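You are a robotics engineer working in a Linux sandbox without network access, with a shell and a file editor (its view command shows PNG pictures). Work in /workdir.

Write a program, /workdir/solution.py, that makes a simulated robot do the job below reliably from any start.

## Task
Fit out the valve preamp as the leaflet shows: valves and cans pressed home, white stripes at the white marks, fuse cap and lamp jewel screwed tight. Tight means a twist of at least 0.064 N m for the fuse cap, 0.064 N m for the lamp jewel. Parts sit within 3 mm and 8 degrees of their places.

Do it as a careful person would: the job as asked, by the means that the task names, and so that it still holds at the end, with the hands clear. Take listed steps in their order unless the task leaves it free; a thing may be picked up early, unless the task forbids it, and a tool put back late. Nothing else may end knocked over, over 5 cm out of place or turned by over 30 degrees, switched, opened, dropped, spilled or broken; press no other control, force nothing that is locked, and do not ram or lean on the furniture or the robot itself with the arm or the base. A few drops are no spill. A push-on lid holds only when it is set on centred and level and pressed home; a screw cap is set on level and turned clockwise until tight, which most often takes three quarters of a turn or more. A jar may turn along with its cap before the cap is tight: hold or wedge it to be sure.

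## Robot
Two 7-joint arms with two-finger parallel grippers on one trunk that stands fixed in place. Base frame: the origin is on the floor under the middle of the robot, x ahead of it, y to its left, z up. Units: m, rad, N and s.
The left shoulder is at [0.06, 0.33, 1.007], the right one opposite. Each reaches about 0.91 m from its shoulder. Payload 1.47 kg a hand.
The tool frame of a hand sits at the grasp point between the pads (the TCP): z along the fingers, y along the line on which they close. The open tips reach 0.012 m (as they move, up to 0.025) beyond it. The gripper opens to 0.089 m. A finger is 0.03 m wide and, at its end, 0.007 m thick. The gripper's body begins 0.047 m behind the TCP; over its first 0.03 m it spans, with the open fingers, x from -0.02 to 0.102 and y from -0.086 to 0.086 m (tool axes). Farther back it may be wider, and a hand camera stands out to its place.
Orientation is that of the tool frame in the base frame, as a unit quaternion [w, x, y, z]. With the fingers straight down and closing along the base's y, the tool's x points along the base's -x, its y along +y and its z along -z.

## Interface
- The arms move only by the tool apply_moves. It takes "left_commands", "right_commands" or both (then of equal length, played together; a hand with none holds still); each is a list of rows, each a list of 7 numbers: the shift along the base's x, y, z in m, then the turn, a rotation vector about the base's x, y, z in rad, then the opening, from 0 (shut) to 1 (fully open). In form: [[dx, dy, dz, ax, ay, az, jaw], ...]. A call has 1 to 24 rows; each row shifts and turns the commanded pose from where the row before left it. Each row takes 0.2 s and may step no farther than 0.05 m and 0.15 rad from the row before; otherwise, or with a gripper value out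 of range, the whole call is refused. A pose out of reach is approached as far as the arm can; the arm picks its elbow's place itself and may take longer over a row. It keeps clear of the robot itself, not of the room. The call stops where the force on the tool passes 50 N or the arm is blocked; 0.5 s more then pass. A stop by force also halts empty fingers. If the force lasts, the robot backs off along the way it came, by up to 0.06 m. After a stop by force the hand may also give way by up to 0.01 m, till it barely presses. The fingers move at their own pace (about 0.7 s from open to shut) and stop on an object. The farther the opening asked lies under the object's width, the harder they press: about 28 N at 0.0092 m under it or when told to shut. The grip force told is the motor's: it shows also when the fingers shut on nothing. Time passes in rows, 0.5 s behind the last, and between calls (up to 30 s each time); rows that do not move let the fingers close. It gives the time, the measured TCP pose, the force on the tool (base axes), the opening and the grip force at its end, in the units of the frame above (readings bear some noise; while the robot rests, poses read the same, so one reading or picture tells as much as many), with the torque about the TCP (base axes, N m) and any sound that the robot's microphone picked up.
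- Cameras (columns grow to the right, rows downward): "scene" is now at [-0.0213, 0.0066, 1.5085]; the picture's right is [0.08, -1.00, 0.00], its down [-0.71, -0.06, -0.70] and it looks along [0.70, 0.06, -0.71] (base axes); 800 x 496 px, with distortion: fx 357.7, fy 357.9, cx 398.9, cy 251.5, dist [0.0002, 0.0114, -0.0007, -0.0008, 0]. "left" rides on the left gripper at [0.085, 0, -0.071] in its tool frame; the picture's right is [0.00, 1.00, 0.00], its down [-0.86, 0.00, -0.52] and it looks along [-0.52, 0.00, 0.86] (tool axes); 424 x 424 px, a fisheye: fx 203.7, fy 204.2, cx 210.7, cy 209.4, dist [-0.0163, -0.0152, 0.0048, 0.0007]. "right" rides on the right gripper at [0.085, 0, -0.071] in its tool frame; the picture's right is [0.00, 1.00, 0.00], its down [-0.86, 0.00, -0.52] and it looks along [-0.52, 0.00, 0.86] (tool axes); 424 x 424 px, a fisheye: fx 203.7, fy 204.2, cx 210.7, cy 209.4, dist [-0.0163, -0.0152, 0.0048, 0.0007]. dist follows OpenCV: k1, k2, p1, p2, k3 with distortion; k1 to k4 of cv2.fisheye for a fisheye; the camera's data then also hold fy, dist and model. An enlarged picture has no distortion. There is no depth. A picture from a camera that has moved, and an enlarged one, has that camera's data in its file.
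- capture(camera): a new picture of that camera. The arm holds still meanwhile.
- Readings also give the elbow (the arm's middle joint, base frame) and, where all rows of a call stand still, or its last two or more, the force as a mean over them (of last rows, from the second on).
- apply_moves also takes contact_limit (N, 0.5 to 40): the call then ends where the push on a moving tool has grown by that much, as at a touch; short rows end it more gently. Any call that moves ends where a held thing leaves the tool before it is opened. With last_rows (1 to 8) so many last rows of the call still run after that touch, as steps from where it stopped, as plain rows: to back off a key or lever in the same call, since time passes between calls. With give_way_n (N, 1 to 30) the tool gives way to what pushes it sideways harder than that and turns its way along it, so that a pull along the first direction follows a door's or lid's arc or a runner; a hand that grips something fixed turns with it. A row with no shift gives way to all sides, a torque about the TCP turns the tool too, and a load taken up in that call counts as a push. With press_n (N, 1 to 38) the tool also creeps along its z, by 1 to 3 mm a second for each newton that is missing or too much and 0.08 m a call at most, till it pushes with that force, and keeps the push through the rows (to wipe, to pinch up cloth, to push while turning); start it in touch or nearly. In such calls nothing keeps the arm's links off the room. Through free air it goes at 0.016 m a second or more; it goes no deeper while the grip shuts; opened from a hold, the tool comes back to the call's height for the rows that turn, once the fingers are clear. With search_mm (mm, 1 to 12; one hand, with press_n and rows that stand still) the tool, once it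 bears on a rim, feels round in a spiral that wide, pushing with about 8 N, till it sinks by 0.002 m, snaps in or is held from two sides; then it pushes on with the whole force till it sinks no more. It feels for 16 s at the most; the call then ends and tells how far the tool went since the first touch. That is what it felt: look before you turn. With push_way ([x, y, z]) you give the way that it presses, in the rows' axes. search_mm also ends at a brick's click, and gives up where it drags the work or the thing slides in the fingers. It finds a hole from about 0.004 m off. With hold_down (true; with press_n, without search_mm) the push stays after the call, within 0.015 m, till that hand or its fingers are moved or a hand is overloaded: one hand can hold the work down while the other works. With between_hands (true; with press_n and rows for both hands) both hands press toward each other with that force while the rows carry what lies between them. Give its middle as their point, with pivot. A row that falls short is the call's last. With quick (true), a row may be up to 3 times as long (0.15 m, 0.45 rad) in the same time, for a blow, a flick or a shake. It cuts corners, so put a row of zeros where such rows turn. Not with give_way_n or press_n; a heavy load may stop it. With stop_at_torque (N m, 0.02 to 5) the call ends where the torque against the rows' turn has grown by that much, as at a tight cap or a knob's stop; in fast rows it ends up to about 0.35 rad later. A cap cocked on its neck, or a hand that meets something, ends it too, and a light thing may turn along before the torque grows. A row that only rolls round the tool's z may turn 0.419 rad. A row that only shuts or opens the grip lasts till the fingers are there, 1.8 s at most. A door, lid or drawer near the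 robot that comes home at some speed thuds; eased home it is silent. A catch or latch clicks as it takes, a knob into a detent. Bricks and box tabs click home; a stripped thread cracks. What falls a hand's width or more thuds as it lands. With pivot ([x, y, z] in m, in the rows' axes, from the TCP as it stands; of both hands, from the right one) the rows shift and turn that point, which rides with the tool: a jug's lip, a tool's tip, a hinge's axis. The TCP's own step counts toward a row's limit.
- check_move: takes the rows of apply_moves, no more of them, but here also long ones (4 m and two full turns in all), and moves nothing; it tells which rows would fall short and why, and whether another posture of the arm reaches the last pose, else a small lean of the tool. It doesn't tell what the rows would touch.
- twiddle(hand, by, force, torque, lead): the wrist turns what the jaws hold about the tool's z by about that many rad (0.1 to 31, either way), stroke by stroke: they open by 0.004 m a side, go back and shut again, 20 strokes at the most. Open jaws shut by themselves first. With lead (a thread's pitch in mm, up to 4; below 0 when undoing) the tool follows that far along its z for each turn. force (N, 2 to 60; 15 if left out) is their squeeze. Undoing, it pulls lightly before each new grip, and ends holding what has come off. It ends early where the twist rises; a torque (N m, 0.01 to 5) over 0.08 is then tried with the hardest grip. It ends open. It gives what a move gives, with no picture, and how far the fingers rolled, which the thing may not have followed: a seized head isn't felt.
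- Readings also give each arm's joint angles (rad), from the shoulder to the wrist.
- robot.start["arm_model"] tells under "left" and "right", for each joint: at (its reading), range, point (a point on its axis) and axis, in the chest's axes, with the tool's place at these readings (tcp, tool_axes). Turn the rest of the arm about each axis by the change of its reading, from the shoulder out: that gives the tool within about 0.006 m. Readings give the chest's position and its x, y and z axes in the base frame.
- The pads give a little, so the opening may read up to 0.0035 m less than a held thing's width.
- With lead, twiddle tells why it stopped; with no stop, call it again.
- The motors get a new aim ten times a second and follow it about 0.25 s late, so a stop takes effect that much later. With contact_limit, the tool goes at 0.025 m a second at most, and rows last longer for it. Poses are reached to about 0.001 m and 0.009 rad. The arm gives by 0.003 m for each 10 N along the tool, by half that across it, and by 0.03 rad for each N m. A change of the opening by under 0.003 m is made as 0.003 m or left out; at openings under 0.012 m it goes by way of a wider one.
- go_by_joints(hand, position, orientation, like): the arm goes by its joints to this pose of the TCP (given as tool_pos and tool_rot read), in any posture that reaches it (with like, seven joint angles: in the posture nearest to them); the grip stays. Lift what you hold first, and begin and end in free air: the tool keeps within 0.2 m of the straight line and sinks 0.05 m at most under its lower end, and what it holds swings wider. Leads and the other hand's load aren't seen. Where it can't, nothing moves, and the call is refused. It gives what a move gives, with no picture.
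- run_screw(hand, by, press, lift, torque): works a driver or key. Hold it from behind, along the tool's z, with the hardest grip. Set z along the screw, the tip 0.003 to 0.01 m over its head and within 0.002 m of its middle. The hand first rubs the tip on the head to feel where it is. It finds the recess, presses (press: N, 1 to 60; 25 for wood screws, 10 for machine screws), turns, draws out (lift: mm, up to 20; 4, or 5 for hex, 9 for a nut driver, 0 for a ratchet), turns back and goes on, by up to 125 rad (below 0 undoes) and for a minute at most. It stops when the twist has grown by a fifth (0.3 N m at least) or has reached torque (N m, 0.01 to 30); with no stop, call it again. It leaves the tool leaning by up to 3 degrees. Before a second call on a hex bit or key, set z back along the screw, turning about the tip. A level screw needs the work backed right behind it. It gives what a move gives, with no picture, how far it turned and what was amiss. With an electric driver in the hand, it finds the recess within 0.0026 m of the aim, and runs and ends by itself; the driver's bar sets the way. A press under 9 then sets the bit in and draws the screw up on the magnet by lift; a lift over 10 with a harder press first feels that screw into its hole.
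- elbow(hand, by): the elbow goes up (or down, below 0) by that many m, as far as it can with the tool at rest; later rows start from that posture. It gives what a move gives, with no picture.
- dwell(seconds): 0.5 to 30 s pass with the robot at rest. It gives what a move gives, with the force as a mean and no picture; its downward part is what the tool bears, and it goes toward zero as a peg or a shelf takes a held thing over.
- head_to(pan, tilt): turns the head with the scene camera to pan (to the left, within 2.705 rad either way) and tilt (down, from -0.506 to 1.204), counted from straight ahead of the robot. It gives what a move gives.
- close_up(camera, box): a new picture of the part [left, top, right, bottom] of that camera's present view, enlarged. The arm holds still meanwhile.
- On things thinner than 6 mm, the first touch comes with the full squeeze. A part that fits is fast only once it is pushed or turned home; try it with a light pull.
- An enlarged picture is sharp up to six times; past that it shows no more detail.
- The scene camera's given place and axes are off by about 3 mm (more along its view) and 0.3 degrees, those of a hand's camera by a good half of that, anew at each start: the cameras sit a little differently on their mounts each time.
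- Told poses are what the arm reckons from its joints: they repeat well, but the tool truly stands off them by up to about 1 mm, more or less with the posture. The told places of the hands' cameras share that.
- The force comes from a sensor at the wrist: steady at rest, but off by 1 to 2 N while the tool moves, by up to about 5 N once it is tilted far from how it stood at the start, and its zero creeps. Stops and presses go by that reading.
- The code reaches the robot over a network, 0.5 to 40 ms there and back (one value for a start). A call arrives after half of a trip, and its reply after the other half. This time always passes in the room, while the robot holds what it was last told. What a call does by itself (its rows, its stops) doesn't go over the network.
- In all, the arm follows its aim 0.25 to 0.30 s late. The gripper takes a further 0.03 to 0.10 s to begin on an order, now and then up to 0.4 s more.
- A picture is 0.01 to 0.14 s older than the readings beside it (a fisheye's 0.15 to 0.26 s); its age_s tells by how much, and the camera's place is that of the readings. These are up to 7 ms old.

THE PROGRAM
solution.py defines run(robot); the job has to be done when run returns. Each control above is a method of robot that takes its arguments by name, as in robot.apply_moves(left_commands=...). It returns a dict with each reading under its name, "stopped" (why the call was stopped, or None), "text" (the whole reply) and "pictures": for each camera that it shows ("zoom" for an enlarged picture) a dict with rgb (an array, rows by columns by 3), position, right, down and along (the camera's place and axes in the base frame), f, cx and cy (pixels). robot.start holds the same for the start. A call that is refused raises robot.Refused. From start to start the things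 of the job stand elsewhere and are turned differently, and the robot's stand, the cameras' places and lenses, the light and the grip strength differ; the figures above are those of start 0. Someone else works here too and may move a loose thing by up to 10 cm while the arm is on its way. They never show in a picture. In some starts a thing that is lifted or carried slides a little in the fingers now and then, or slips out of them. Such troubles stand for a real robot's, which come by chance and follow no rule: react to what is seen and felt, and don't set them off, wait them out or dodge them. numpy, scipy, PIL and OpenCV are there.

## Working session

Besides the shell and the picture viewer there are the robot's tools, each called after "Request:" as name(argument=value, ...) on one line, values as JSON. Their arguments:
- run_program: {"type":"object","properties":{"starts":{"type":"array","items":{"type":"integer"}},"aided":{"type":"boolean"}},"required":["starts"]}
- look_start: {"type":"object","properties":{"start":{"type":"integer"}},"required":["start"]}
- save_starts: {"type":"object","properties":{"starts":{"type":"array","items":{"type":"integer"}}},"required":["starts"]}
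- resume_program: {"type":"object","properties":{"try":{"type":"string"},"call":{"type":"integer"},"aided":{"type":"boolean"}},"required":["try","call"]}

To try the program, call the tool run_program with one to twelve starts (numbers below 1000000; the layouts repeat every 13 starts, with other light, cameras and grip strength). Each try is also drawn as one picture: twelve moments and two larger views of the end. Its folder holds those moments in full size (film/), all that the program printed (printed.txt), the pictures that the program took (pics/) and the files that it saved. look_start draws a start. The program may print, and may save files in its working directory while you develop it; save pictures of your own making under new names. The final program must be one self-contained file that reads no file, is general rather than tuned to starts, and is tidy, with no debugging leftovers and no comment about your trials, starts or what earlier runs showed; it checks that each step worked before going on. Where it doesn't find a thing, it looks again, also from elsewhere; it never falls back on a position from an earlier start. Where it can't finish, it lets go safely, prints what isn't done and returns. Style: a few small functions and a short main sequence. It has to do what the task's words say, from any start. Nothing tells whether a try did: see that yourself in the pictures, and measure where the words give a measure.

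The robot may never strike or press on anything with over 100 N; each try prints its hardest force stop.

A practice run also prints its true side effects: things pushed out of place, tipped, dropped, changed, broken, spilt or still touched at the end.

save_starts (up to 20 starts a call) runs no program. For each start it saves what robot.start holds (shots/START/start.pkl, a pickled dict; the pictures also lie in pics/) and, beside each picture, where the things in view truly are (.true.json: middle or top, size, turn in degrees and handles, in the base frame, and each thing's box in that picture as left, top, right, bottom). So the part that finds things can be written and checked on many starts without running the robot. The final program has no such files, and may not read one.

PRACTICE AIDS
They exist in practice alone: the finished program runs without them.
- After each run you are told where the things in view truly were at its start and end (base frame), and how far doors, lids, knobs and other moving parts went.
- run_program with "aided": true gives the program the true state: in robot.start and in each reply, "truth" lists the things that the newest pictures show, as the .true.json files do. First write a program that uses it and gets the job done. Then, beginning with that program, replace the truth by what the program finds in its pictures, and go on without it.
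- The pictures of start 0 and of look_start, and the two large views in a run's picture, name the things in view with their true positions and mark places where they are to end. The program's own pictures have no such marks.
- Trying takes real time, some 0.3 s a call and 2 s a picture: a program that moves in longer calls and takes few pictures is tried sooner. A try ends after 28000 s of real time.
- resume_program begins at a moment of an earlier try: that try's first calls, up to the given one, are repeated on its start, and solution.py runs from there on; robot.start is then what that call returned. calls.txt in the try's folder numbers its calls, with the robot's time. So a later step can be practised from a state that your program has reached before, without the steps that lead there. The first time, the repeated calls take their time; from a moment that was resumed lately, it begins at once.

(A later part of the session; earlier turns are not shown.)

```bash
cd /workdir; ls; wc -l src/*.py; cat src/a_base.py src/d_job.py
```

```text
dev
pics
runs
shots
solution.py
src
start0
tmp
  250 src/a_base.py
  265 src/b_find.py
  104 src/b_see.py
  120 src/c_plan.py
  324 src/d_job.py
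 1063 total
"""Fits out the valve preamp: valves, shield cans, fuse, lamp jewel and fuse cap."""
from dataclasses import dataclass

import cv2
import numpy as np
from scipy import ndimage
from scipy.optimize import least_squares, minimize
from scipy.spatial.transform import Rotation

UP = np.array([0.0, 0.0, 1.0])
TABLE, HOLDER_TOP, DECK = 0.740, 0.760, 0.796
WALL_Y = 0.50
FULL_OPENING = 0.0889
THREAD = 6 * np.pi  # the turn that the threads take
STIFF, TIGHT = 0.15, 0.10  # the twist that ends a stroke, and the twist that a tight part must have borne
PAD_MIDDLE, PAD_CORNER = (0.0, 0.0, 0.003), (-0.013, 0.0, 0.023)
FIRM = (np.zeros(3), Rotation.identity())  # no slide in the fingers


class Trouble(Exception):
    """A step did not work."""


@dataclass(frozen=True)
class Kind:
    """A kind of round part. Outlines are (radius, height) in mm; heights count from the foot of the part."""
    profile: tuple      # its shape, from the foot up
    rings: tuple        # the circles that show on its top
    marks: tuple        # the circles of its seat, over the deck
    pad: tuple          # the point of the tool that takes the part's axis ...
    hold: float         # ... this far over the foot
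    rim: float          # the height of the foot where it meets its seat
    home: float         # and where it is home
    sure: float = 0.23  # the match with a picture from which it counts as seen


OCTAL_SOCKET = ((17.9, 14), (16.2, 15), (4, 15))
FUSE_HOLDER = ((11, 10.5), (6.6, 20), (4.5, 20))
SMALL_ARCS = ((10.6, 9), (9.3, 18.5), (10.6, 43))  # circles on a small valve, of which only the near side shows
RECTIFIER = Kind(((16.5, 14), (16, 33), (15, 74.5), (11.3, 82.5), (4, 86.5)),
                 ((11.3, 82.5), (14.9, 75.5)), OCTAL_SOCKET, PAD_MIDDLE, 0.058, 0.811, 0.797)
OUTPUT = Kind(((16.5, 14), (16.5, 33), (22.1, 61.5), (20.2, 73), (14.6, 95), (11.3, 102.5), (4, 106.5)),
              ((11.3, 102.5), (14.4, 95.5)), OCTAL_SOCKET, PAD_MIDDLE, 0.067, 0.811, 0.797)
SMALL = Kind(((10.4, 7.5), (10.7, 46.5), (1.6, 58)), ((1.6, 58),),
             ((12.4, 8), (10.7, 9), (1.5, 9)), PAD_MIDDLE, 0.039, 0.805, 0.798)
CAN = Kind(((15, 0), (15, 62.5), (13.6, 64)), ((13.5, 64), (6.9, 64)),
           (), PAD_MIDDLE, 0.047, 0.856, 0.796, 0.3)
FUSE = Kind(((3.1, 15), (3.1, 31.5), (2.6, 32)), ((2.7, 32),), FUSE_HOLDER, PAD_CORNER, 0.020, 0.816, 0.796, 0.45)
JEWEL = Kind(((10, 0), (10.5, 17.5), (4, 25)), ((10.6, 17.5), (9.1, 18)),
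             ((10.1, 3, 6), (6.2, 7)), PAD_CORNER, 0.0065, 0.817, 0.799, 0.42)
CAP = Kind(((10.9, 0), (10.9, 25), (10, 27)), ((10, 27),), FUSE_HOLDER, PAD_CORNER, 0.0065, 0.828, 0.806, 0.3)


@dataclass(eq=False)
class Part:
    name: str
    kind: Kind
    seat: tuple         # its place on the preamp
    slot: tuple = None  # its hole in the holder, with the height of its foot there
    paint: str = None   # the colour by which a loose part is found
    foot: np.ndarray = None
    fitted: bool = False
    tilt: float = 0.0   # of the tool as it took the part
    slid: tuple = FIRM  # how it has shifted and turned in the fingers since, as the tool would hold it at azimuth 0

    width = property(lambda self: max(radius for radius, z in self.kind.profile[2 * self.keyed:]) / 500)
    height = property(lambda self: self.kind.profile[-1][1] / 1000)
    pad = property(lambda self: self.kind.pad + tool_frame(0, self.tilt).inv().apply(self.slid[0]))
    keyed = property(lambda self: self.kind in (RECTIFIER, OUTPUT))
    threaded = property(lambda self: self.kind in (JEWEL, CAP))


def kit():
    """The parts in the leaflet's order."""
    v1, v2, v3, lamp, fuse = ((x, -0.034) for x in (-0.120, -0.063, -0.006, 0.055, 0.115))
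    return [
        Part('rectifier', RECTIFIER, (-0.022, 0.041), (0.036, 0.062, 0.746)),
        Part('output valve', OUTPUT, (-0.100, 0.041), (-0.036, 0.062, 0.746)),
        Part('valve V3', SMALL, v3, (0.036, -0.004, 0.753)),
        Part('valve V2', SMALL, v2, (-0.036, -0.064, 0.753)),
        Part('valve V1', SMALL, v1, (-0.036, -0.004, 0.753)),
        Part('red can', CAN, v1, paint='red'),
        Part('yellow can', CAN, v2, paint='yellow'),
        Part('blue can', CAN, v3, paint='blue'),
        Part('fuse', FUSE, fuse, (0.036, -0.064, 0.745)),
        Part('lamp jewel', JEWEL, lamp, paint='red'),
        Part('fuse cap', CAP, fuse, paint='black'),
    ]


def heading(angle):
    return np.array([np.cos(angle), np.sin(angle), 0.0])


def unit(vector):
    return vector / np.linalg.norm(vector)


def wrap(angle):
    return (angle + np.pi) % (2 * np.pi) - np.pi


def placed(pose, points):
    """Points given in the frame of a thing standing at pose (x, y, yaw), in the base frame."""
    return points @ np.array([heading(pose[2]), heading(pose[2] + np.pi / 2), UP]) + [pose[0], pose[1], 0.0]


def tool_frame(azimuth, tilt):
    """Fingers down, leaning by tilt toward azimuth, with the camera on top."""
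    return Rotation.from_euler('ZYX', [azimuth, -tilt, np.pi])


def upright(part, azimuth):
    """The turn of the tool at which the held part stands upright."""
    return Rotation.from_rotvec(azimuth * UP) * part.slid[1].inv() * tool_frame(0, part.tilt)


def tcp_at(part, foot, rot):
    return foot + part.kind.hold * UP - rot.apply(part.pad)


# ---------------------------------------------------------------- the arms

class Hand:
    """One arm with its gripper and camera."""

    def __init__(self, robot, side):
        self.robot, self.side, self.reply = robot, side, robot.start
        self.sign = 1 if side == 'left' else -1
        self.model = {k: np.array(v) for k, v in robot.start['arm_model'][side].items()}
        self.chest = np.array(robot.start['chest position'])
        self.shoulder = self.chest + self.model['point'][0]
        self.jaw, self.free = 1.0, np.zeros(3)
        self.parked = self.steady = False
        self.first_rot, self.mount = self.rot, camera_mount(self)

    pos = property(lambda self: np.array(self.reply[self.side + '_tool_pos']))
    rot = property(lambda self: Rotation.from_quat(np.roll(self.reply[self.side + '_tool_rot'], -1)))
    force = property(lambda self: np.array(self.reply[self.side + '_ft_force']))
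    twist = property(lambda self: self.reply[self.side + '_moment'][2])
    azimuth = property(lambda self: self.rot.as_euler('ZYX')[0])
    width = property(lambda self: self.reply[self.side + '_width'])

    def rows(self, by=(0, 0, 0), turn=(0, 0, 0), step=0.025, swing=0.14):
        count = int(max(np.linalg.norm(by) / step, np.linalg.norm(turn) / swing)) + 1
        return [[*(np.r_[by, turn] / count).tolist(), self.jaw]] * count

    def jaw_row(self, opening):
        self.jaw = float(np.clip(opening / FULL_OPENING, 0, 1))
        return self.rows()

    def play(self, rows, **options):
        """Plays rows; tells why they were stopped, if they were."""
        self.parked = self.steady = False
        for i in range(0, len(rows), 24):
            self.reply = self.robot.apply_moves(**{self.side + '_commands': rows[i:i + 24]}, **options)
            if self.reply['stopped']:
                return self.reply['stopped']
        return None

    def shift(self, by, turn=(0, 0, 0), **options):
        return self.play(self.rows(by, turn), **options)

    def go(self, rows, **options):
        """Plays rows that nothing should stop."""
        if self.play(rows, **options):
            raise Trouble(self.reply['stopped'])

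    def grip(self, opening):
        self.play(self.jaw_row(opening))

    def rest(self):
        if not self.steady:
            self.reply, self.steady = self.robot.dwell(seconds=0.5), True

    def links(self, joints):
        """The TCP, the tool's axes and the joints' places at these joint angles."""
        m = self.model
        turn, origin, places = np.eye(3), self.chest, []
        turns = Rotation.from_rotvec(m['axis'] * (joints - m['at'])[:, None]).as_matrix()
        for point, own in zip(m['point'], turns):
            places.append(turn @ point + origin)
            origin, turn = origin + turn @ (point - own @ point), turn @ own
        return turn @ m['tcp'] + origin, turn @ m['tool_axes'].T, np.array(places)

    def posture(self, pos, rot, near=None):
        """Joint angles for a pose: those nearest to near, or else with a straight wrist and the elbow up."""
        def error(joints):
            tcp, axes, places = self.links(joints)
            liking = joints * [0, 0, 0.05, 0, 0.3, 0, 0.02] if near is None else 0.2 * (joints - near)
            outward = np.maximum(0, self.sign * places[3:5, 1] - 0.35) * (20 if self.side == 'left' else 1)
            return np.r_[100 * (tcp - pos), 20 * (axes - rot.as_matrix()).ravel(), liking, outward]

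        low, high = self.model['range'].T
        first = [-self.sign * self.bearing(pos), 0.5, 0, 1.7, 0, 0.5, 0] if near is None else near
        return least_squares(error, np.clip(first, low + 0.11, high - 0.11), bounds=(low + 0.1, high - 0.1)).x

    def bearing(self, pos):
        return np.arctan2(pos[1] - self.shoulder[1], pos[0] - self.shoulder[0])

    def spare_reach(self, pos, rot):
        along = rot.apply(UP)
        arm = pos - 0.247 * along - self.shoulder
        return 0.649 - np.hypot(np.linalg.norm(np.cross(arm, along)) - 0.076, arm @ along)

    def elbow(self, pos, rot):
        """About where the elbow goes while the wrist is straight."""
        line = unit(pos - self.shoulder)
        return self.shoulder + 0.22 * line + 0.26 * unit(np.cross(line, np.cross(line, rot.apply(UP))))

    def stages(self, a, b, depth=0):
        """Splits the way between two (place, turn, joints) till the joints keep the tool near the straight line."""
        between = (a[2] + b[2]) / 2
        stray = self.links(between)[0] - (self.links(a[2])[0] + self.links(b[2])[0]) / 2
        leeway = 0.006 + max(0, min(a[0][2], b[0][2]) - 0.97) / 2
        if stray[2] > -leeway and np.linalg.norm(stray) < 4 * leeway:
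            return [b]
        if depth == 4:
            return [(*b[:2], None)]
        pos, rot = (a[0] + b[0]) / 2, Rotation.concatenate([a[1], b[1]]).mean()
        middle = (pos, rot, self.posture(pos, rot, between))
        return self.stages(a, middle, depth + 1) + self.stages(middle, b, depth + 1)

    def travel(self, pos, rot):
        """Goes straight to a pose, by the joints so that the elbow stays off the wall."""
        joints = np.array(self.reply[self.side + '_joint angles'])
        for at, way, like in self.stages((self.pos, self.rot, joints), (pos, rot, self.posture(pos, rot))):
            if like is None or not self.swing(at, way, like):
                self.shift(at - self.pos, (way * self.rot.inv()).as_rotvec())
            if self.reply['stopped']:
                raise Trouble(self.reply['stopped'])

    def swing(self, pos, rot, like):
        self.parked = self.steady = False
        try:
            self.reply = self.robot.go_by_joints(hand=self.side, position=pos.tolist(), like=like.tolist(),
                                                 orientation=np.roll(rot.as_quat(), 1).tolist())
        except self.robot.Refused:
            return False
        return True

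    def park(self):
        """Goes where the arm hides nothing on the table and is in nobody's way."""
        if not self.parked:
            if self.pos[2] < 0.88:
                self.shift((0.89 - self.pos[2]) * UP)
            if self.pos[2] < 0.98 and self.pos[1] < 0.2:  # near the wall, rows would let the elbow drift against it
                self.shift([-0.04, 0, 0.99 - self.pos[2]])
            self.travel(np.array([0.36, 0.30 * self.sign, 1.13]), tool_frame(0, 0))
            self.parked = True


# ---------------------------------------------------------------- handling

NUDGES = np.array([(0, 0, 0), (1, 0, 0), (-1, 0, 0), (2, 0, 0), (-2, 0, 0), (0, 1, 0), (0, -1, 0)]) * 0.0015
SLOW = 0.07  # the turn of a row round a thread; the arm swings its elbow far for it and cannot follow a faster one


def carry(hand, room, pos, rot, hanging=0.03):
    """Up and across to over pos, with the lowest point that hangs under the TCP clear of everything."""
    level = room.over(hand.pos, pos) + hanging
    if hand.pos[2] < level - 0.002:
        hand.go(hand.rows((level - hand.pos[2]) * UP))
    hand.travel(np.r_[pos[:2], max(level, pos[2])], rot)


def holds(hand, part):
    return hand.jaw == 0 and abs(hand.width + 0.0008 - part.width) < min(0.004, part.width / 3)


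def take(hand, room, azimuth, tilt):
    """Comes down on the part, measuring it on the way, and shuts the fingers on it."""
    part, rot = room.part, tool_frame(azimuth, tilt)
    part.tilt, part.slid = tilt, FIRM
    over = (part.height - part.kind.hold + 0.04) * UP
    carry(hand, room, tcp_at(part, part.foot, rot) + over, rot)
    hand.go(hand.rows(tcp_at(part, part.foot, rot) + over - hand.pos))
    spot(hand, part, 0.01)
    hand.go(hand.rows(tcp_at(part, part.foot, rot) + over - 0.005 * UP - hand.pos))
    for _ in range(2):
        if not hand.shift(tcp_at(part, part.foot, rot) - hand.pos, contact_limit=6):
            break
    else:
        raise Trouble('the fingers met something on their way down')
    spot(hand, part, 0.004)
    hand.go(hand.rows(tcp_at(part, part.foot, rot) - hand.pos) + hand.rows() + hand.jaw_row(0))
    if not holds(hand, part):
        raise Trouble('the fingers did not get it')


def let_go(hand, part):
    """Opens and draws back till the fingers are over the part."""
    rise = part.height - part.kind.hold + 0.03
    hand.play(hand.jaw_row(part.width + PLAY) + hand.rows(hand.rot.apply([0, 0, -0.02]) + rise * UP))


def turn_in_place(hand, room, angle):
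    """Turns an octal valve where it stands, lifting it a little for each stroke."""
    part = room.part
    tilt = next((t for t in np.radians([0, 15]) if room.best(hand, part.foot, t)[0] < 0.5), np.radians(30))
    low, high = room.sweep(hand, part.foot, tilt, abs(angle) + 0.2)
    count = int(abs(angle) / (high - low)) + 1
    stroke = angle / count * UP
    take(hand, room, (low + high - stroke[2]) / 2, tilt)
    for again in range(count):
        rows = hand.jaw_row(part.width + PLAY) + hand.rows(turn=-stroke) + hand.jaw_row(0) if again else []
        hand.go(rows + hand.rows(0.002 * UP) + hand.rows(turn=stroke) + hand.rows(-0.002 * UP))
    let_go(hand, part)


def face_mark(bench, hand, room, turn):
    """Turns an octal valve till a carry with about this turn brings its stripe to the mark. Gives the true turn."""
    part, mark = room.part, bench.amp[2] - np.pi / 2
    view = np.clip(wrap(mark - turn + np.pi), hand.bearing(part.foot), hand.bearing(part.foot) + 0.7)
    for _ in range(6):
        carry(hand, room, part.foot + 0.14 * UP - 0.15 * heading(view), tool_frame(view, np.radians(35)))
        stripe = find_stripe(spot(hand, part, 0.01), part.foot)
        missing = np.radians(100) if stripe is None else wrap(mark - stripe - turn)
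        if abs(missing) < np.radians(5):
            return turn + missing
        turn_in_place(hand, room, missing)
    raise Trouble('its stripe does not come round')


def pick_up(bench, room, hand, tilt, pick, place):
    """Takes the part by a planned grip. Gives the hand, and its azimuths here and at the goal."""
    part = room.part
    hand.grip(part.width + PLAY)
    if part.keyed:
        place = pick + face_mark(bench, hand, room, place - pick)
    take(hand, room, pick, tilt)
    hand.go(hand.rows(0.02 * UP, step=0.011))
    return hand, pick, place


def hold_over(hand, room, foot, azimuth):
    """Carries the held part till its foot is at foot, or over it if things are in the way."""
    rot = upright(room.part, azimuth)
    carry(hand, room, tcp_at(room.part, foot, rot), rot, tcp_at(room.part, np.zeros(3), rot)[2])


def has_slid(hand, part):
    """Looks at the held part, and notes how it sits in the fingers now."""
    seen = spot_held(hand, part)
    if seen is None:
        return True
    shift, turn = seen
    top = shift + turn.apply((part.height - part.kind.hold) * UP)
    firm = np.hypot(*top[:2]) < 0.0015 and abs(shift[2]) < 0.004 and turn.magnitude() < 0.05
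    part.slid = FIRM if firm else seen
    return not firm


def bring(bench, hand, room, azimuth, nudge):
    """Carries the held part to just over its seat, and off that by nudge, after a look at both."""
    part = room.part
    rise = (part.kind.rim - part.kind.home + 0.002) * UP
    for back in 0.045 + 0.06 * max(part.tilt - 0.6, 0) + np.array([0, 0.025]):
        hold_over(hand, room, bench.home(part) + rise + 0.01 * UP - back * heading(azimuth), azimuth)
        if spot_seat(bench, hand, part):
            break
    else:
        raise Trouble('its seat is not where it should be')
    if not holds(hand, part) or has_slid(hand, part) and part.threaded:
        raise Trouble('it has slid in the fingers')
    lower(hand, part, bench.home(part) + rise + placed((0, 0, azimuth), nudge), azimuth)


def lower(hand, part, foot, azimuth):
    """Brings the part's foot upright across and then down to foot, noting what the force reads in free air."""
    rot = upright(part, azimuth)
    pos = tcp_at(part, foot, rot)
    if (rot * hand.rot.inv()).magnitude() > 0.02:
        hand.go(hand.rows(turn=(rot * hand.rot.inv()).as_rotvec()))
    hand.go(hand.rows((pos - hand.pos) * [1, 1, 0]) + hand.rows((pos[2] + 0.006 - hand.pos[2]) * UP))
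    hand.free = hand.force
    hand.go(hand.rows(pos - hand.pos) + hand.rows() * 2)


def press(hand, limit, floor, deep=np.inf):
    """Pushes straight down, giving way sideways, till the force or the floor is reached. Tells of a snap.

    Higher up than deep, it gives up early on a part that does not sink under the push.
    """
    lead, touch = np.zeros(2), hand.pos[2]
    for _ in range(50):
        push, z, snapped = hand.force - hand.free, hand.pos[2], 'snap' in hand.reply['text']
        touch = z if push[2] < 4 else touch
        if snapped or push[2] > (12 if z > max(deep, touch - 0.001) else limit) or z < floor:
            break
        aside = np.clip(0.00025 * push[:2], -0.0015, 0.0015)
        lead += 0.35 * aside * (push[2] > 3)
        hand.shift(np.r_[aside + lead, -0.002 if push[2] < 4 else -0.003])
    relax(hand)
    return snapped


def relax(hand):
    """Gives way till the hand bears next to nothing."""
    for _ in range(6):
        push = hand.force - hand.free
        if np.linalg.norm(push) < 2.5:
            break
        hand.shift(np.clip(push * [0.00025, 0.00025, 0.0009], -0.016, 0.016))


def is_fast(hand):
    """Tries the held part with a light pull."""
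    top = hand.pos[2] + 0.002
    for _ in range(15):
        if (hand.force - hand.free)[2] < -3.5 or hand.pos[2] > top:
            break
        hand.shift(0.001 * UP)
    fast = hand.pos[2] < top
    relax(hand)
    return fast


def plug(hand, part, home):
    """Presses a valve or a can home."""
    if part.kind is CAN:
        hand.shift((home + 0.005 - hand.pos[2]) * UP, contact_limit=4)
    if not (press(hand, 32, home - 0.006, home + 0.004) or hand.pos[2] < home + 0.002 and is_fast(hand)):
        raise Trouble('it does not go home')


def drop_in(hand, home):
    """Lowers the fuse into its holder, as far as the fingers can follow."""
    press(hand, 4, home + 0.005)
    if hand.pos[2] > home + 0.009:
        raise Trouble('it does not go into its holder')


def wind(hand, part, rows, **options):
    """Plays rows that turn the hand round the part's axis."""
    return hand.play(rows, pivot=hand.rot.apply(part.pad).tolist(), **options)


def regrip(hand, part, axis, azimuth):
    """Opens, swings round the part and shuts again. After a stop, the pads first go back to their point of the axis."""
    for _ in range(3):
        back = (axis - hand.pos - hand.rot.apply(part.pad)) * bool(hand.reply['stopped'])
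        rows = hand.jaw_row(part.width + PLAY) + hand.rows(back)
        if not wind(hand, part, rows + hand.rows(turn=(azimuth - hand.azimuth) * UP, swing=SLOW) + hand.jaw_row(0)):
            break


def is_tight(hand, part, low):
    """Twists on in small steps and opens. The drop of the reading tells what twist the part has borne."""
    idle = hand.twist
    for _ in range(int((hand.azimuth - low) / 0.045)):
        if wind(hand, part, hand.rows(turn=-0.045 * UP)) or hand.twist - idle > STIFF:
            break
    wound = hand.twist
    hand.grip(part.width + PLAY)
    return wound - hand.twist > TIGHT


def screw_down(hand, part, axis, low, high):
    """Turns the part stroke by stroke. Tells how far it went and whether it is tight."""
    total = 0
    while total < 1.3 * THREAD and holds(hand, part):
        before = hand.azimuth
        rows = hand.rows(-0.002 * UP) + hand.rows(turn=min(low - before, 0) * UP, swing=SLOW)
        stopped = wind(hand, part, rows, stop_at_torque=STIFF)
        stroke = max(before - hand.azimuth, 0.02)
        total += stroke
        if not stopped:
            hand.shift(0.002 * UP)
        regrip(hand, part, axis, high)
        if stopped and (stroke < 0.35 or total > 0.9 * THREAD):
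            if is_tight(hand, part, low):
                return total, True
            total += high - hand.azimuth
            regrip(hand, part, axis, high)
    return total, False


def screw(bench, hand, room, home):
    """Sets the cap or the jewel on its thread and screws it tight. One that jams is unscrewed again."""
    part = room.part
    hand.shift((home + 0.006 - hand.pos[2]) * UP, contact_limit=3)
    press(hand, 4, home - 0.004)
    if hand.pos[2] > home + 0.009:
        raise Trouble('it does not go onto its thread')
    axis = hand.pos + hand.rot.apply(part.pad)
    low, high = room.sweep(hand, bench.home(part), part.tilt, np.radians(70))
    total, tight = screw_down(hand, part, axis, low, high)
    if not (tight and total > 0.7 * THREAD):
        for _ in range(int(min(total, THREAD) / (high - low)) + 2):
            regrip(hand, part, axis, low)
            wind(hand, part, hand.rows(turn=(high - low) * UP, swing=SLOW))
        raise Trouble('it does not run down its thread and get tight')


def install(bench, hand, room, azimuth, nudge):
    """Takes the held part to its seat and makes it fast there."""
    part = room.part
    bring(bench, hand, room, azimuth, nudge)
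    home = tcp_at(part, bench.home(part), hand.rot)[2]
    if part.kind is FUSE:
        drop_in(hand, home)
    elif part.threaded:
        screw(bench, hand, room, home)
    else:
        plug(hand, part, home)


def set_down(hand, room, foot, azimuth):
    """Sets the held part on the table, or back into its hole in the holder."""
    part = room.part
    for nudge in NUDGES:
        hold_over(hand, room, foot + 0.022 * UP, azimuth)
        has_slid(hand, part)
        lower(hand, part, foot + placed((0, 0, azimuth), nudge) + (0.016 if part.slot else 0.008) * UP, azimuth)
        down = tcp_at(part, foot, hand.rot)[2]
        press(hand, 5, down - 0.006)
        if not part.slot or hand.pos[2] < down + 0.005:
            break
    let_go(hand, part)


def fit(bench, part):
    """One try at a part, from finding it to having it fast in its place."""
    bench.survey()
    if part.foot is None:
        raise Trouble('it is not to be seen')
    room = Room(bench, part)
    grip, aside = plan(bench, room)
    hand, pick, place = pick_up(bench, room, *grip)
    if aside is not None:
        set_down(hand, room, aside, place)
        raise Trouble('it was hemmed in and has been set aside')
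    for nudge in NUDGES[:1] if part.threaded else NUDGES:
        try:
            install(bench, hand, room, place, nudge)
            part.fitted = True
            return let_go(hand, part)
        except Trouble as trouble:
            if not holds(hand, part):
                raise
            print(f'{part.name}: {trouble}')
    set_down(hand, room, part.foot, pick)
    raise Trouble('it has been put back')


def release(bench):
    """Opens shut fingers a little."""
    for hand in bench.hands:
        if hand.jaw == 0:
            hand.rest()
            hand.grip(hand.width + PLAY)


def insist(bench, step, *arguments):
    """Tries a step till it works, five times at the most. Tells whether it did."""
    for _ in range(5):
        try:
            step(bench, *arguments)
            return True
        except Trouble as trouble:
            print('Trouble:', trouble)
            release(bench)
    return False


def run(robot):
    bench = Bench(robot)
    for hand in bench.hands:
        roll = hand.reply[hand.side + '_joint angles'][6]
        hand.play(hand.rows(turn=-np.sign(roll) * hand.sign * np.pi * UP, swing=0.4))
    done = insist(bench, Bench.align) and all(insist(bench, fit, part) for part in bench.parts)
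    insist(bench, Bench.park)
    print('Done.' if done else 'Not done: ' + ', '.join(part.name for part in bench.parts if not part.fitted))
```

```bash
cd /workdir; cat src/b_see.py src/b_find.py src/c_plan.py
```

```text
# ---------------------------------------------------------------- pictures

def project(picture, points):
    """Where points of the room lie in a picture, as columns and rows."""
    rays = np.asarray(points) - picture['position']
    x, y, z = (rays @ np.asarray(picture[axis]) for axis in ('right', 'down', 'along'))
    if picture.get('model') == 'fisheye':
        side = np.hypot(x, y) + 1e-9
        angle = np.arctan2(side, z)
        z = side / (angle * np.polyval([*picture['dist'][::-1], 1], angle ** 2))
    return np.stack([picture['cx'] + picture['f'] * x / z,
                     picture['cy'] + picture.get('fy', picture['f']) * y / z], axis=-1) - 0.5


def sample(picture, image, points):
    """The values of an image that lies over the picture, at a table of points of the room."""
    return cv2.remap(image, project(picture, points).astype(np.float32), None, cv2.INTER_LINEAR)


def edges(picture):
    """Each pixel's edge, as a vector no longer than 1 at twice the angle of its slope."""
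    if 'edges' not in picture:
        light = cv2.GaussianBlur(np.sqrt(picture['rgb'] + np.float32(8)), (0, 0), 1.0)
        twice = ((cv2.Sobel(light, -1, 1, 0) + 1j * cv2.Sobel(light, -1, 0, 1)) ** 2).sum(-1)
        size = np.sqrt(abs(twice)) + 1e-6
        twice /= size * (size + 4)
        picture['edges'] = np.dstack([twice.real, twice.imag]).astype(np.float32)
    return picture['edges']


def strokes(corners, count=1):
    """A path through corners as short strokes, each given by its two ends."""
    points = np.linspace(corners[:-1], corners[1:], count + 1)
    return np.stack([points[:-1], points[1:]], axis=2).reshape(-1, 2, 3)


def circle(radius, centre, count=48):
    angles = np.linspace(0, 2 * np.pi, count + 1)
    return np.column_stack([np.cos(angles), np.sin(angles), 0 * angles]) * radius + centre


def match(picture, drawing, shifts):
    """How well the picture's edges run along the strokes of a drawing, for each of its shifts."""
    way = np.diff(project(picture, drawing), axis=1)[:, 0] @ [1, 1j]
    twice = -(way / (abs(way) + 1e-9)) ** 2
    seen = sample(picture, edges(picture), drawing.mean(1) + shifts[:, None])
    return (seen[..., 0] * twice.real + seen[..., 1] * twice.imag).mean(1)


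def square(reach, step):
    line = np.arange(-reach, reach + step / 2, step)
    return np.array([(x, y, 0) for x in line for y in line])


def locate(picture, draw, guess, reach, thirds=(0.0,), doubt=(0, 0, 0)):
    """Fits draw(pose) to the picture, with x and y within reach of the guess and the third value off by thirds.

    Gives the pose and how well it matches, less the doubt in each value times its squared step from the guess.
    """
    def score(by, shifts=np.zeros((1, 3))):
        return match(picture, draw(guess + by), shifts) - (by + shifts) ** 2 @ doubt

    pixel = np.linalg.norm(draw(guess).mean((0, 1)) - picture['position']) / picture['f']
    shifts = square(reach, max(1.5 * pixel, reach / 50))
    scores = np.array([score(third * UP, shifts) for third in thirds])
    third, shift = np.unravel_index(scores.argmax(), scores.shape)
    rough = thirds[third] * UP + shifts[shift]
    steps = np.diag([pixel, pixel, np.ptp(thirds) / len(thirds)])[:min(3, len(thirds) + 1)]
    found = minimize(lambda by: -score(rough + by @ steps)[0], np.zeros(len(steps)), method='Nelder-Mead',
                     options={'initial_simplex': np.eye(len(steps) + 1, len(steps)), 'xatol': 0.03, 'fatol': 1})
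    return guess + rough + found.x @ steps, -found.fun


def outline(picture, points, count=64):
    """The strokes along which the picture shows the rim of a convex thing with these points."""
    pixels = project(picture, points)
    hull = cv2.convexHull(pixels.astype(np.float32), returnPoints=False)[:, 0]
    hull = np.r_[hull, hull[0]]
    along = np.r_[0, np.cumsum(np.linalg.norm(np.diff(pixels[hull], axis=0), axis=1))]
    even = np.linspace(0, along[-1], count + 1)
    return strokes(np.column_stack([np.interp(even, along, values) for values in points[hull].T]))


def reframed(picture, axes, origin=0.0):
    """The picture with its camera given in another frame, whose axes are the rows of axes."""
    return dict(picture, position=axes @ (picture['position'] - origin),
                **{axis: axes @ picture[axis] for axis in ('right', 'down', 'along')})


def close_up(robot, camera, *box):
    return robot.close_up(camera=camera, box=[int(round(edge)) for edge in box])['pictures']['zoom']


def photo(hand, point, size):
    """An enlarged picture from the hand's camera, about size wide at point."""
    hand.rest()
    first, position = hand.robot.start['pictures'][hand.side], hand.pos + hand.rot.apply(hand.mount)
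    camera = dict(reframed(first, (hand.rot * hand.first_rot.inv()).as_matrix()), position=position)
    half = min(first['f'] * np.arctan2(size / 2, np.linalg.norm(point - position)), 150)
    column, row = np.clip(project(camera, point), half, len(first['rgb']) - half)
    picture = close_up(hand.robot, hand.side, column - half, row - half, column + half, row + half)
    return dict(picture, position=position)


# ---------------------------------------------------------------- finding things

CELL = 0.002
GRID = np.stack(np.meshgrid(np.arange(0.36, 1.12, CELL), np.arange(-0.50, 0.56, CELL), [0.0], indexing='ij'), -1)[:, :, 0]
WORK_AREA = (abs(GRID[..., 0] - 0.71) < 0.24) & (abs(GRID[..., 1] - 0.06) < 0.42)
PREAMP = ((-0.150, -0.074, TABLE), (0.150, 0.0855, DECK))
KNOBS = ((0.040, -0.090, TABLE), (0.135, -0.074, 0.789))
TRANSFORMER = ((0.048, 0.003, DECK), (0.137, 0.077, 0.862))
LEAFLET = ((-0.250, 0.130, TABLE), (0.250, 0.250, 1.02))
HOLDER = ((-0.060, -0.088, TABLE), (0.060, 0.088, HOLDER_TOP))
PAINTS = {'green': (158, 22, 0.18), 'wood': (29, 11, 0.33), 'red': (0, 14, 0.55), 'yellow': (48, 12, 0.58),
          'blue': (218, 17, 0.55), 'any': (0, 181, 0.24)}  # hue, its spread, least saturation


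def corners(box):
    return np.array([(x[0], y[1], z[2]) for z in box for x, y in zip([*box, *box[::-1]], sorted(box * 2))])


def lathe(circles, foot):
    return np.vstack([circle(radius / 1000, foot + z / 1000 * UP) for radius, z in circles])


def rings(circles, foot=0.0):
    """Strokes along level circles; one with a third number has so many corners."""
    return np.vstack([strokes(circle(radius / 1000, z / 1000 * UP, *sides), 48 // max(sides, default=48))
                      for radius, z, *sides in circles]) + foot


def painted(picture, paint):
    """Where a picture of the table shows a paint. The bare table counts as white."""
    if 'hsv' not in picture:
        rgb = cv2.GaussianBlur(picture['rgb'].astype(np.float32), (0, 0), 0.8)
        seen = sample(picture, rgb, GRID + TABLE * UP)[WORK_AREA & (GRID[..., 0] < 0.72)]
        picture['hsv'] = cv2.cvtColor(rgb / np.median(seen[seen.min(1) > 0], axis=0), cv2.COLOR_RGB2HSV)
    hue, saturation, light = picture['hsv'].transpose(2, 0, 1)
    if paint == 'black':
        return np.float32((light < 0.42) & (saturation < 0.35))
    middle, spread, least = PAINTS[paint]
    return np.float32((abs((hue - middle + 180) % 360 - 180) < spread) & (saturation > least) & (light > 0.15))


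def find_box(picture, paint, box, level, details=np.zeros((0, 2, 3))):
    """The pose of a painted box whose front is toward the robot, or None."""
    plan = sample(picture, painted(picture, paint), GRID[::2, ::2] + level * UP)
    near, best = square(0.2, 2 * CELL), (0.4, None)
    for yaw in np.radians(range(-160, -19, 3)):
        local = placed((0, 0, -yaw), near)[:, :2]
        beyond = np.maximum(box[0][:2] - local, local - box[1][:2]).max(1).reshape(101, 101)
        inside, round_it = beyond < 0, abs(beyond - 0.012) < 0.01
        scores = cv2.filter2D(plan, -1, inside / inside.sum() - round_it / round_it.sum()) * WORK_AREA[::2, ::2]
        if scores.max() > best[0]:
            best = scores.max(), GRID[::2, ::2].reshape(-1, 3)[scores.argmax()] + yaw * UP
    return None if best[1] is None else fit_box(picture, box, best[1], details)


def fit_box(picture, box, guess, details):
    top = np.vstack([strokes(corners(box)[[4, 5, 6, 7, 4]], 24), details])
    pose, score = locate(picture, lambda at: np.vstack([placed(at, top), outline(picture, placed(at, corners(box)))]),
                         guess, 0.016, np.radians(np.linspace(-5, 5, 11)))
    return pose if score > 0.2 else None


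def fit_part(picture, kind, guess, reach):
    """The foot of a part that stands within reach of guess, or None."""
    drawing = np.vstack([outline(picture, lathe(kind.profile, guess)) - guess, rings(kind.rings)])
    foot, score = locate(picture, lambda at: drawing + at, guess, reach)
    return foot if score > kind.sure else None


def fit_seat(picture, kind, guess, yaw):
    """The middle of an empty seat that lies near guess, or None."""
    drawing = placed((0, 0, yaw + np.pi / 2), rings(kind.marks))
    seat, score = locate(picture, lambda at: drawing + at, guess, 0.01)
    return seat if score > 0.33 else None


def find_part(picture, part, taken):
    """The foot of a loose part, found by its paint where the picture is not taken by known things; or None."""
    feet = GRID[WORK_AREA & (sample(picture, taken, GRID + TABLE * UP) == 0)] + TABLE * UP
    ends, radius = ((0.020, 0.023), 0.008) if part.kind is JEWEL else ((0, part.height), part.width / 2)
    low, high = (project(picture, feet + z * UP) @ [[1], [1j]] for z in ends)
    size = radius * picture['f'] / ((feet - picture['position']) @ picture['along'])[:, None]
    around = np.exp(1j * np.linspace(0, 2 * np.pi, 20, endpoint=False))

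    def share(along, out):
        at = low + (high - low) * along + size * np.exp(1j * np.angle(high - low)) * out
        return ndimage.map_coordinates(painted(picture, part.paint), [at.imag, at.real], order=1).mean(1)

    scores = share(np.linspace(0, 1, 20), 0.6 * around ** 7) - share(np.clip(0.5 + around.real, 0, 1), 1.5 * around)
    return fit_part(picture, part.kind, feet[scores.argmax()], 0.01) if scores.max() > 0.45 else None


def cover(picture, taken, points):
    """Marks the part of the picture that a convex thing with these points takes."""
    hull = cv2.convexHull(np.rint(project(picture, points)).astype(np.int32))
    cv2.fillConvexPoly(taken, hull, 1)
    cv2.polylines(taken, [hull], True, 1, 7)


def strangers(picture, taken):
    """The greatest height that coloured things, other than the known ones, can have on each cell of the table."""
    strange = cv2.morphologyEx(painted(picture, 'any') * (1 - taken), cv2.MORPH_OPEN, np.ones((5, 5)))
    solid, tops = GRID[..., 0] > 0.48, np.zeros(GRID.shape[:2])
    for z in np.arange(TABLE + 0.002, 0.88, 0.004):
        solid &= sample(picture, strange, GRID + z * UP) > 0.5
        tops[solid] = z + 0.004
    return ndimage.grey_opening(tops, 9)


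def find_stripe(picture, foot):
    """The way that the white stripe on an octal valve's base faces, or None."""
    toward = np.arctan2(*(picture['position'] - foot)[1::-1])
    angles = toward + np.radians(np.arange(-90, 91))
    band = np.array([[foot + 0.017 * heading(a) + z * UP for a in angles] for z in np.linspace(0.017, 0.028, 9)])
    light = np.log(np.median(sample(picture, picture['rgb'].min(2).astype(np.float32), band), axis=0) + 10)
    mean = ndimage.uniform_filter1d(light, 11)
    ridge = (mean - np.maximum(np.roll(mean, 14), np.roll(mean, -14)))[20:-20]
    peak = ridge.argmax()
    if ridge.max() < 0.5:
        return None
    near = slice(peak + 8, peak + 33)
    return np.average(angles[near], weights=light[near] > light[near].max() - ridge.max() / 2)


class Bench:
    """The two hands, and where the things of the job stand."""

    def __init__(self, robot):
        self.robot, self.parts = robot, kit()
        self.hands = Hand(robot, 'left'), Hand(robot, 'right')
        self.scene_offset = np.zeros(3)
        self.amp = self.holder = self.others = None

    def park(self):
        for hand in self.hands:
            hand.park()

    def views(self):
        """Pictures of the table: from the head, and then from the hands at several places."""
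        self.park()
        box = project(self.robot.start['pictures']['scene'], corners(((0.47, -0.36, TABLE), (0.95, 0.48, 0.86))))
        picture = close_up(self.robot, 'scene', *box.min(0), *box.max(0))
        yield dict(picture, position=picture['position'] + self.scene_offset)
        for hand, x, y in zip(self.hands[::-1] * 2, (0.5, 0.5, 0.62, 0.62), (-0.05, 0.1, -0.2, 0.25)):
            hand.travel(np.array([x, y, 1.05]), tool_frame(0, np.radians(30)))
            yield photo(hand, np.array([x + 0.15, y, TABLE]), 0.55)
            hand.park()

    def survey(self):
        """Finds everything anew, in as many views as it takes."""
        self.amp = self.holder = self.others = None
        for part in self.parts:
            part.foot = None
        for picture in self.views():
            if self.amp is None:
                self.amp = find_box(picture, 'green', PREAMP, DECK, self.seats())
            if self.holder is None:
                self.holder = find_box(picture, 'wood', HOLDER, HOLDER_TOP - 0.01)
            if self.amp is not None and self.holder is not None and self.find_parts(picture):
                return
        if self.amp is None or self.holder is None:
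            raise Trouble('the preamp or the valve holder is not to be seen')

    def seats(self):
        """The strokes of the preamp's empty seats."""
        return np.vstack([rings(part.kind.marks[:2], [*part.seat, DECK])[::3] for part in self.parts
                          if not part.fitted and part.kind is not CAN])

    def boxes(self):
        return [placed(self.amp, corners(box)) for box in (PREAMP, KNOBS, TRANSFORMER)] + [
            placed(self.holder, corners(HOLDER))]

    def find_parts(self, picture):
        """Tells whether all parts have a known place now."""
        taken = np.zeros(picture['rgb'].shape[:2], np.float32)
        for box in self.boxes():
            cover(picture, taken, box)
        for part in sorted(self.parts, key=lambda part: bool(part.paint) and not part.fitted):
            if part.fitted:
                part.foot = self.home(part)
            elif part.foot is None:
                part.foot = placed(self.holder, part.slot) if part.slot else find_part(picture, part, taken)
            if part.foot is not None:
                cover(picture, taken, lathe(part.kind.profile, part.foot))
        if self.others is None:
            self.others = strangers(picture, taken)
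        return all(part.foot is not None for part in self.parts)

    def home(self, part):
        return placed(self.amp, [*part.seat, part.kind.home])

    def align(self):
        """Brings the head's camera into line with the left hand's, by a look at the preamp from both."""
        self.survey()
        hand, middle = self.hands[0], np.r_[self.amp[:2], DECK]
        hand.travel(middle + [-0.1, 0.02, 0.19], tool_frame(hand.bearing(middle), np.radians(35)))
        near = fit_box(photo(hand, middle, 0.36), PREAMP, self.amp, self.seats())
        if near is not None:
            self.scene_offset = (near - self.amp) * [1, 1, 0]


def spot(hand, part, reach):
    """Measures with the hand's camera where a part stands. Gives the picture."""
    picture = photo(hand, part.foot + UP * part.height / 2, 0.04 + 0.7 * part.height + 2 * reach)
    foot = fit_part(picture, part.kind, part.foot, reach)
    if foot is None:
        raise Trouble('it is not where it should be')
    part.foot = foot
    return picture


def spot_seat(bench, hand, part):
    """Measures the part's seat with the hand's camera, and corrects the preamp's place by it, if it is seen."""
    if part.kind is CAN:
        guess = placed(bench.amp, [*part.seat, SMALL.home])
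        seat = fit_part(photo(hand, guess + 0.04 * UP, 0.08), SMALL, guess, 0.01)
    else:
        guess = placed(bench.amp, [*part.seat, DECK])
        seat = fit_seat(photo(hand, guess + 0.012 * UP, 0.07), part.kind, guess, bench.amp[2])
    if seat is not None:
        bench.amp = bench.amp + seat - guess
    return seat is not None


def spot_held(hand, part):
    """How the held part has shifted and turned in the fingers since they took it, or None if it is not seen."""
    frame = hand.rot * tool_frame(0, part.tilt).inv()
    grip, foot = hand.pos + hand.rot.apply(part.kind.pad), -part.kind.hold * UP
    picture = photo(hand, grip + frame.apply(foot + part.height * UP), 0.05)
    return fit_held(reframed(picture, frame.as_matrix().T, grip), part.kind)


def fit_held(picture, kind):
    """Fits a part held at the origin: first its top, and then its lean in the plane of the pads."""
    foot = -kind.hold * UP
    body, top = lathe(kind.profile, foot), rings(kind.rings, foot)
    if kind is SMALL:
        arcs = rings(SMALL_ARCS, foot)
        top = np.vstack([top, arcs[arcs[:, 0, 0] > 0.0025]])
    ups = (0.0,) if kind.pad == PAD_CORNER else np.linspace(-0.008, 0.008, 9)
    shift, score = locate(picture, lambda at: top + at, np.zeros(3), 0.012, ups)
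    if kind.pad == PAD_CORNER:
        return (shift * [1, 0, 0], FIRM[1]) if score > kind.sure else None
    sway = Rotation.from_rotvec([-shift[1] / top[..., 2].mean() * (kind is OUTPUT), 0, 0])  # only its bulb can rock
    plane = Rotation.from_rotvec([-np.pi / 2, 0, 0])
    picture = reframed(picture, plane.as_matrix(), shift * [0, kind is not OUTPUT, 0])
    body, top = (points @ (plane * sway).as_matrix().T for points in (body, top))
    (ahead, up, lean), score = locate(
        picture, lambda at: np.vstack([outline(picture, placed(at, body), 48), placed(at, top)]),
        np.zeros(3), 0.01, np.radians(np.linspace(-12, 12, 25)), doubt=(300, 300, 3))
    return (np.array([ahead, 0, up]), Rotation.from_rotvec([0, -lean, 0]) * sway) if score > kind.sure else None


def camera_mount(hand):
    """Where the hand's camera truly sits, in the tool's axes, as the open fingers in its first picture show."""
    mount, half = np.array([0.085, 0.0, -0.0707]), FULL_OPENING / 2
    pad = strokes(np.array([[0.0127, 0, 0.0102], [-0.0135, 0, 0.0102], [-0.0135, 0, -0.016]]), 12)
    back = strokes(np.array([[0.0147, 0.0088, -0.018], [0.0147, 0.0068, 0.0107], [0.0147, 0.002, 0.0107]]), 8)
    finger = np.vstack([pad, back]) + [0, half, 0]
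    drawing = np.vstack([finger, finger * [1, -1, 1]]) @ hand.rot.as_matrix().T
    picture = dict(hand.robot.start['pictures'][hand.side], position=hand.rot.apply(mount))
    shift, score = locate(picture, lambda at: drawing + at, np.zeros(3), 0.006, np.linspace(-0.008, 0.008, 9))
    return mount - hand.rot.inv().apply(shift) if score > 0.55 else mount


# ---------------------------------------------------------------- room to work

PLAY = 0.012  # by how much the open pads are wider than the part
LEVELS = np.arange(TABLE, 0.93, 0.003)


def cells(points):
    index = np.rint((np.asarray(points) - GRID[0, 0])[..., :2] / CELL).astype(int)
    return np.clip(index, 0, np.array(GRID.shape[:2]) - 1)


def skyline(bench, without):
    """The height of what stands on each cell of the table."""
    tops = np.where(GRID[..., 1] > WALL_Y, 2.0, bench.others)
    solids = [box - 0.004 * UP for box in bench.boxes()] + [placed(bench.amp, corners(LEAFLET))]
    solids += [circle(part.width / 2, part.foot + (part.height + 0.004) * UP) for part in bench.parts
               if part is not without and part.foot is not None and not (part.fitted and part.seat == without.seat)]
    for points in solids:
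        ground = cv2.convexHull(cells(points)[:, ::-1].astype(np.int32))
        tops = np.maximum(tops, cv2.fillConvexPoly(np.zeros(tops.shape, np.uint8), ground, 1) * points[:, 2].max())
    return tops


def gripper_points(opening):
    """Points on the outside of the fingers, their links, the gripper's body and the camera."""
    half, knuckle = opening / 2, 0.05 + 0.4 * opening

    def slab(depth, *outline):
        line = np.vstack([np.linspace(a, b, 7) for a, b in zip(outline, outline[1:])])
        return [(x, side * y, z) for x in np.linspace(-depth, depth, 5) for y, z in line for side in (-1, 1)]

    camera = [(x, y, z) for x in (0.04, 0.07, 0.102) for y in (-0.02, 0, 0.02) for z in (-0.05, -0.09)]
    return np.array(slab(0.015, (half, 0.025), (half + 0.007, 0.025), (half + 0.013, -0.015))
                    + slab(0.009, (half + 0.018, -0.015), (knuckle, -0.037), (knuckle, -0.06))
                    + slab(0.020, (0, -0.047), (0.05, -0.047))
                    + slab(0.040, (0, -0.085), (0.05, -0.085), (0.05, -0.2)) + camera)


class Room:
    """Tells how far the gripper stays from everything but one part."""

    def __init__(self, bench, part):
        self.part, self.tops = part, skyline(bench, part)
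        self.gaps = np.array([cv2.distanceTransform((self.tops < z).astype(np.uint8), cv2.DIST_L2, 5)
                              for z in LEVELS]) * CELL
        self.points = gripper_points(part.width + PLAY)

    def margins(self, hand, foot, rot):
        """The clearance and the spare reach with the hand on the part at foot."""
        tcp = tcp_at(self.part, foot, rot)
        points = rot.apply(self.points) + tcp
        level = np.clip(np.searchsorted(LEVELS, points[:, 2]) - 1, 0, len(LEVELS) - 1)
        wrist = tcp - 0.247 * rot.apply(UP)
        wall = WALL_Y - max(wrist[1] + 0.12, hand.elbow(tcp, rot)[1] + 0.135)
        gap = min(self.gaps[(level, *cells(points).T)].min(), wall)
        lift = max(self.part.kind.rim + 0.01 - foot[2], 0.03)
        return gap, min(hand.spare_reach(tcp + z * UP, rot) for z in (0, lift))

    def risks(self, hand, foot, tilt):
        """Azimuths, and for each a risk that is 1 where the gripper touches or the arm is at full stretch."""
        azimuths = hand.bearing(foot) + np.radians(np.arange(-100, 101, 5))
        gap, reach = np.array([self.margins(hand, foot, tool_frame(a, tilt)) for a in azimuths]).T
        return azimuths, np.exp(-gap / 0.0025) + np.exp(-reach / 0.008)

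    def best(self, hand, foot, tilt):
        """The cost and the azimuth of the best way to come at foot."""
        azimuths, risks = self.risks(hand, foot, tilt)
        costs = np.where(risks < 1, risks, np.inf) + 0.08 * (azimuths - hand.bearing(foot)) ** 2
        return costs.min(), azimuths[costs.argmin()]

    def sweep(self, hand, foot, tilt, most):
        """The ends of a range of azimuths at foot that is safe, and as wide as can be up to most."""
        azimuths, risks = self.risks(hand, foot, tilt)
        costs = risks + 0.02 * (azimuths - hand.bearing(foot)) ** 2
        for steps in range(round(most / np.radians(5)), 1, -1):
            worst = np.lib.stride_tricks.sliding_window_view(costs, steps + 1).max(1)
            if worst.min() < max(0.15, 1.5 * costs.min()):
                break
        return azimuths[worst.argmin()], azimuths[worst.argmin() + steps]

    def over(self, a, b):
        """A height that clears everything near the line from a to b."""
        lane = cv2.line(np.zeros(self.tops.shape, np.uint8), *(tuple(map(int, cells(p)[::-1])) for p in (a, b)),
                        1, int(0.14 / CELL))
        tops = self.tops[lane > 0]
        return max(tops[tops < 1].max(), DECK) + 0.015

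    def clear_spot(self):
        """A place on the near part of the table that is far from everything."""
        near = (abs(GRID[..., 0] - 0.59) < 0.04) & (abs(GRID[..., 1] + 0.04) < 0.16)
        return GRID[near][self.gaps[1][near].argmax()] + TABLE * UP


def choose_grip(room, hands, start, goal, to_screw=False):
    """The cost, the hand, the tilt and the two azimuths of the carry that leaves the most room at both ends."""
    part, options = room.part, []
    usual = 'left' if part.kind in (RECTIFIER, OUTPUT, SMALL) else 'right'
    least, liked, most = (35, 45, 45) if to_screw else (15, 30, 65) if part.kind.pad == PAD_MIDDLE else (20, 30, 50)
    for hand in hands:
        for tilt in np.radians(range(least, most + 1, 5)):
            (first, pick), (second, place) = room.best(hand, start, tilt), room.best(hand, goal, tilt)
            cost = first + second + 0.4 * (tilt - np.radians(liked)) ** 2 + 0.3 * (hand.side != usual)
            options.append((cost, hand, tilt, pick, place))
    return min(options, key=lambda option: option[0])


def plan(bench, room):
    """The grip for a part, and a clear spot if it is so hemmed in that it had better go there first."""
    part, aside = room.part, None
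    cost, *grip = choose_grip(room, bench.hands, part.foot, bench.home(part), part.threaded)
    if part.paint and cost > 0.4:
        clear = room.clear_spot()
        first, *other = choose_grip(room, bench.hands, part.foot, clear)
        if first + choose_grip(room, bench.hands, clear, bench.home(part), part.threaded)[0] + 0.25 < cost:
            cost, grip, aside = first, other, clear
    if np.isinf(cost):
        raise Trouble('there is no room to take it')
    return grip, aside
```

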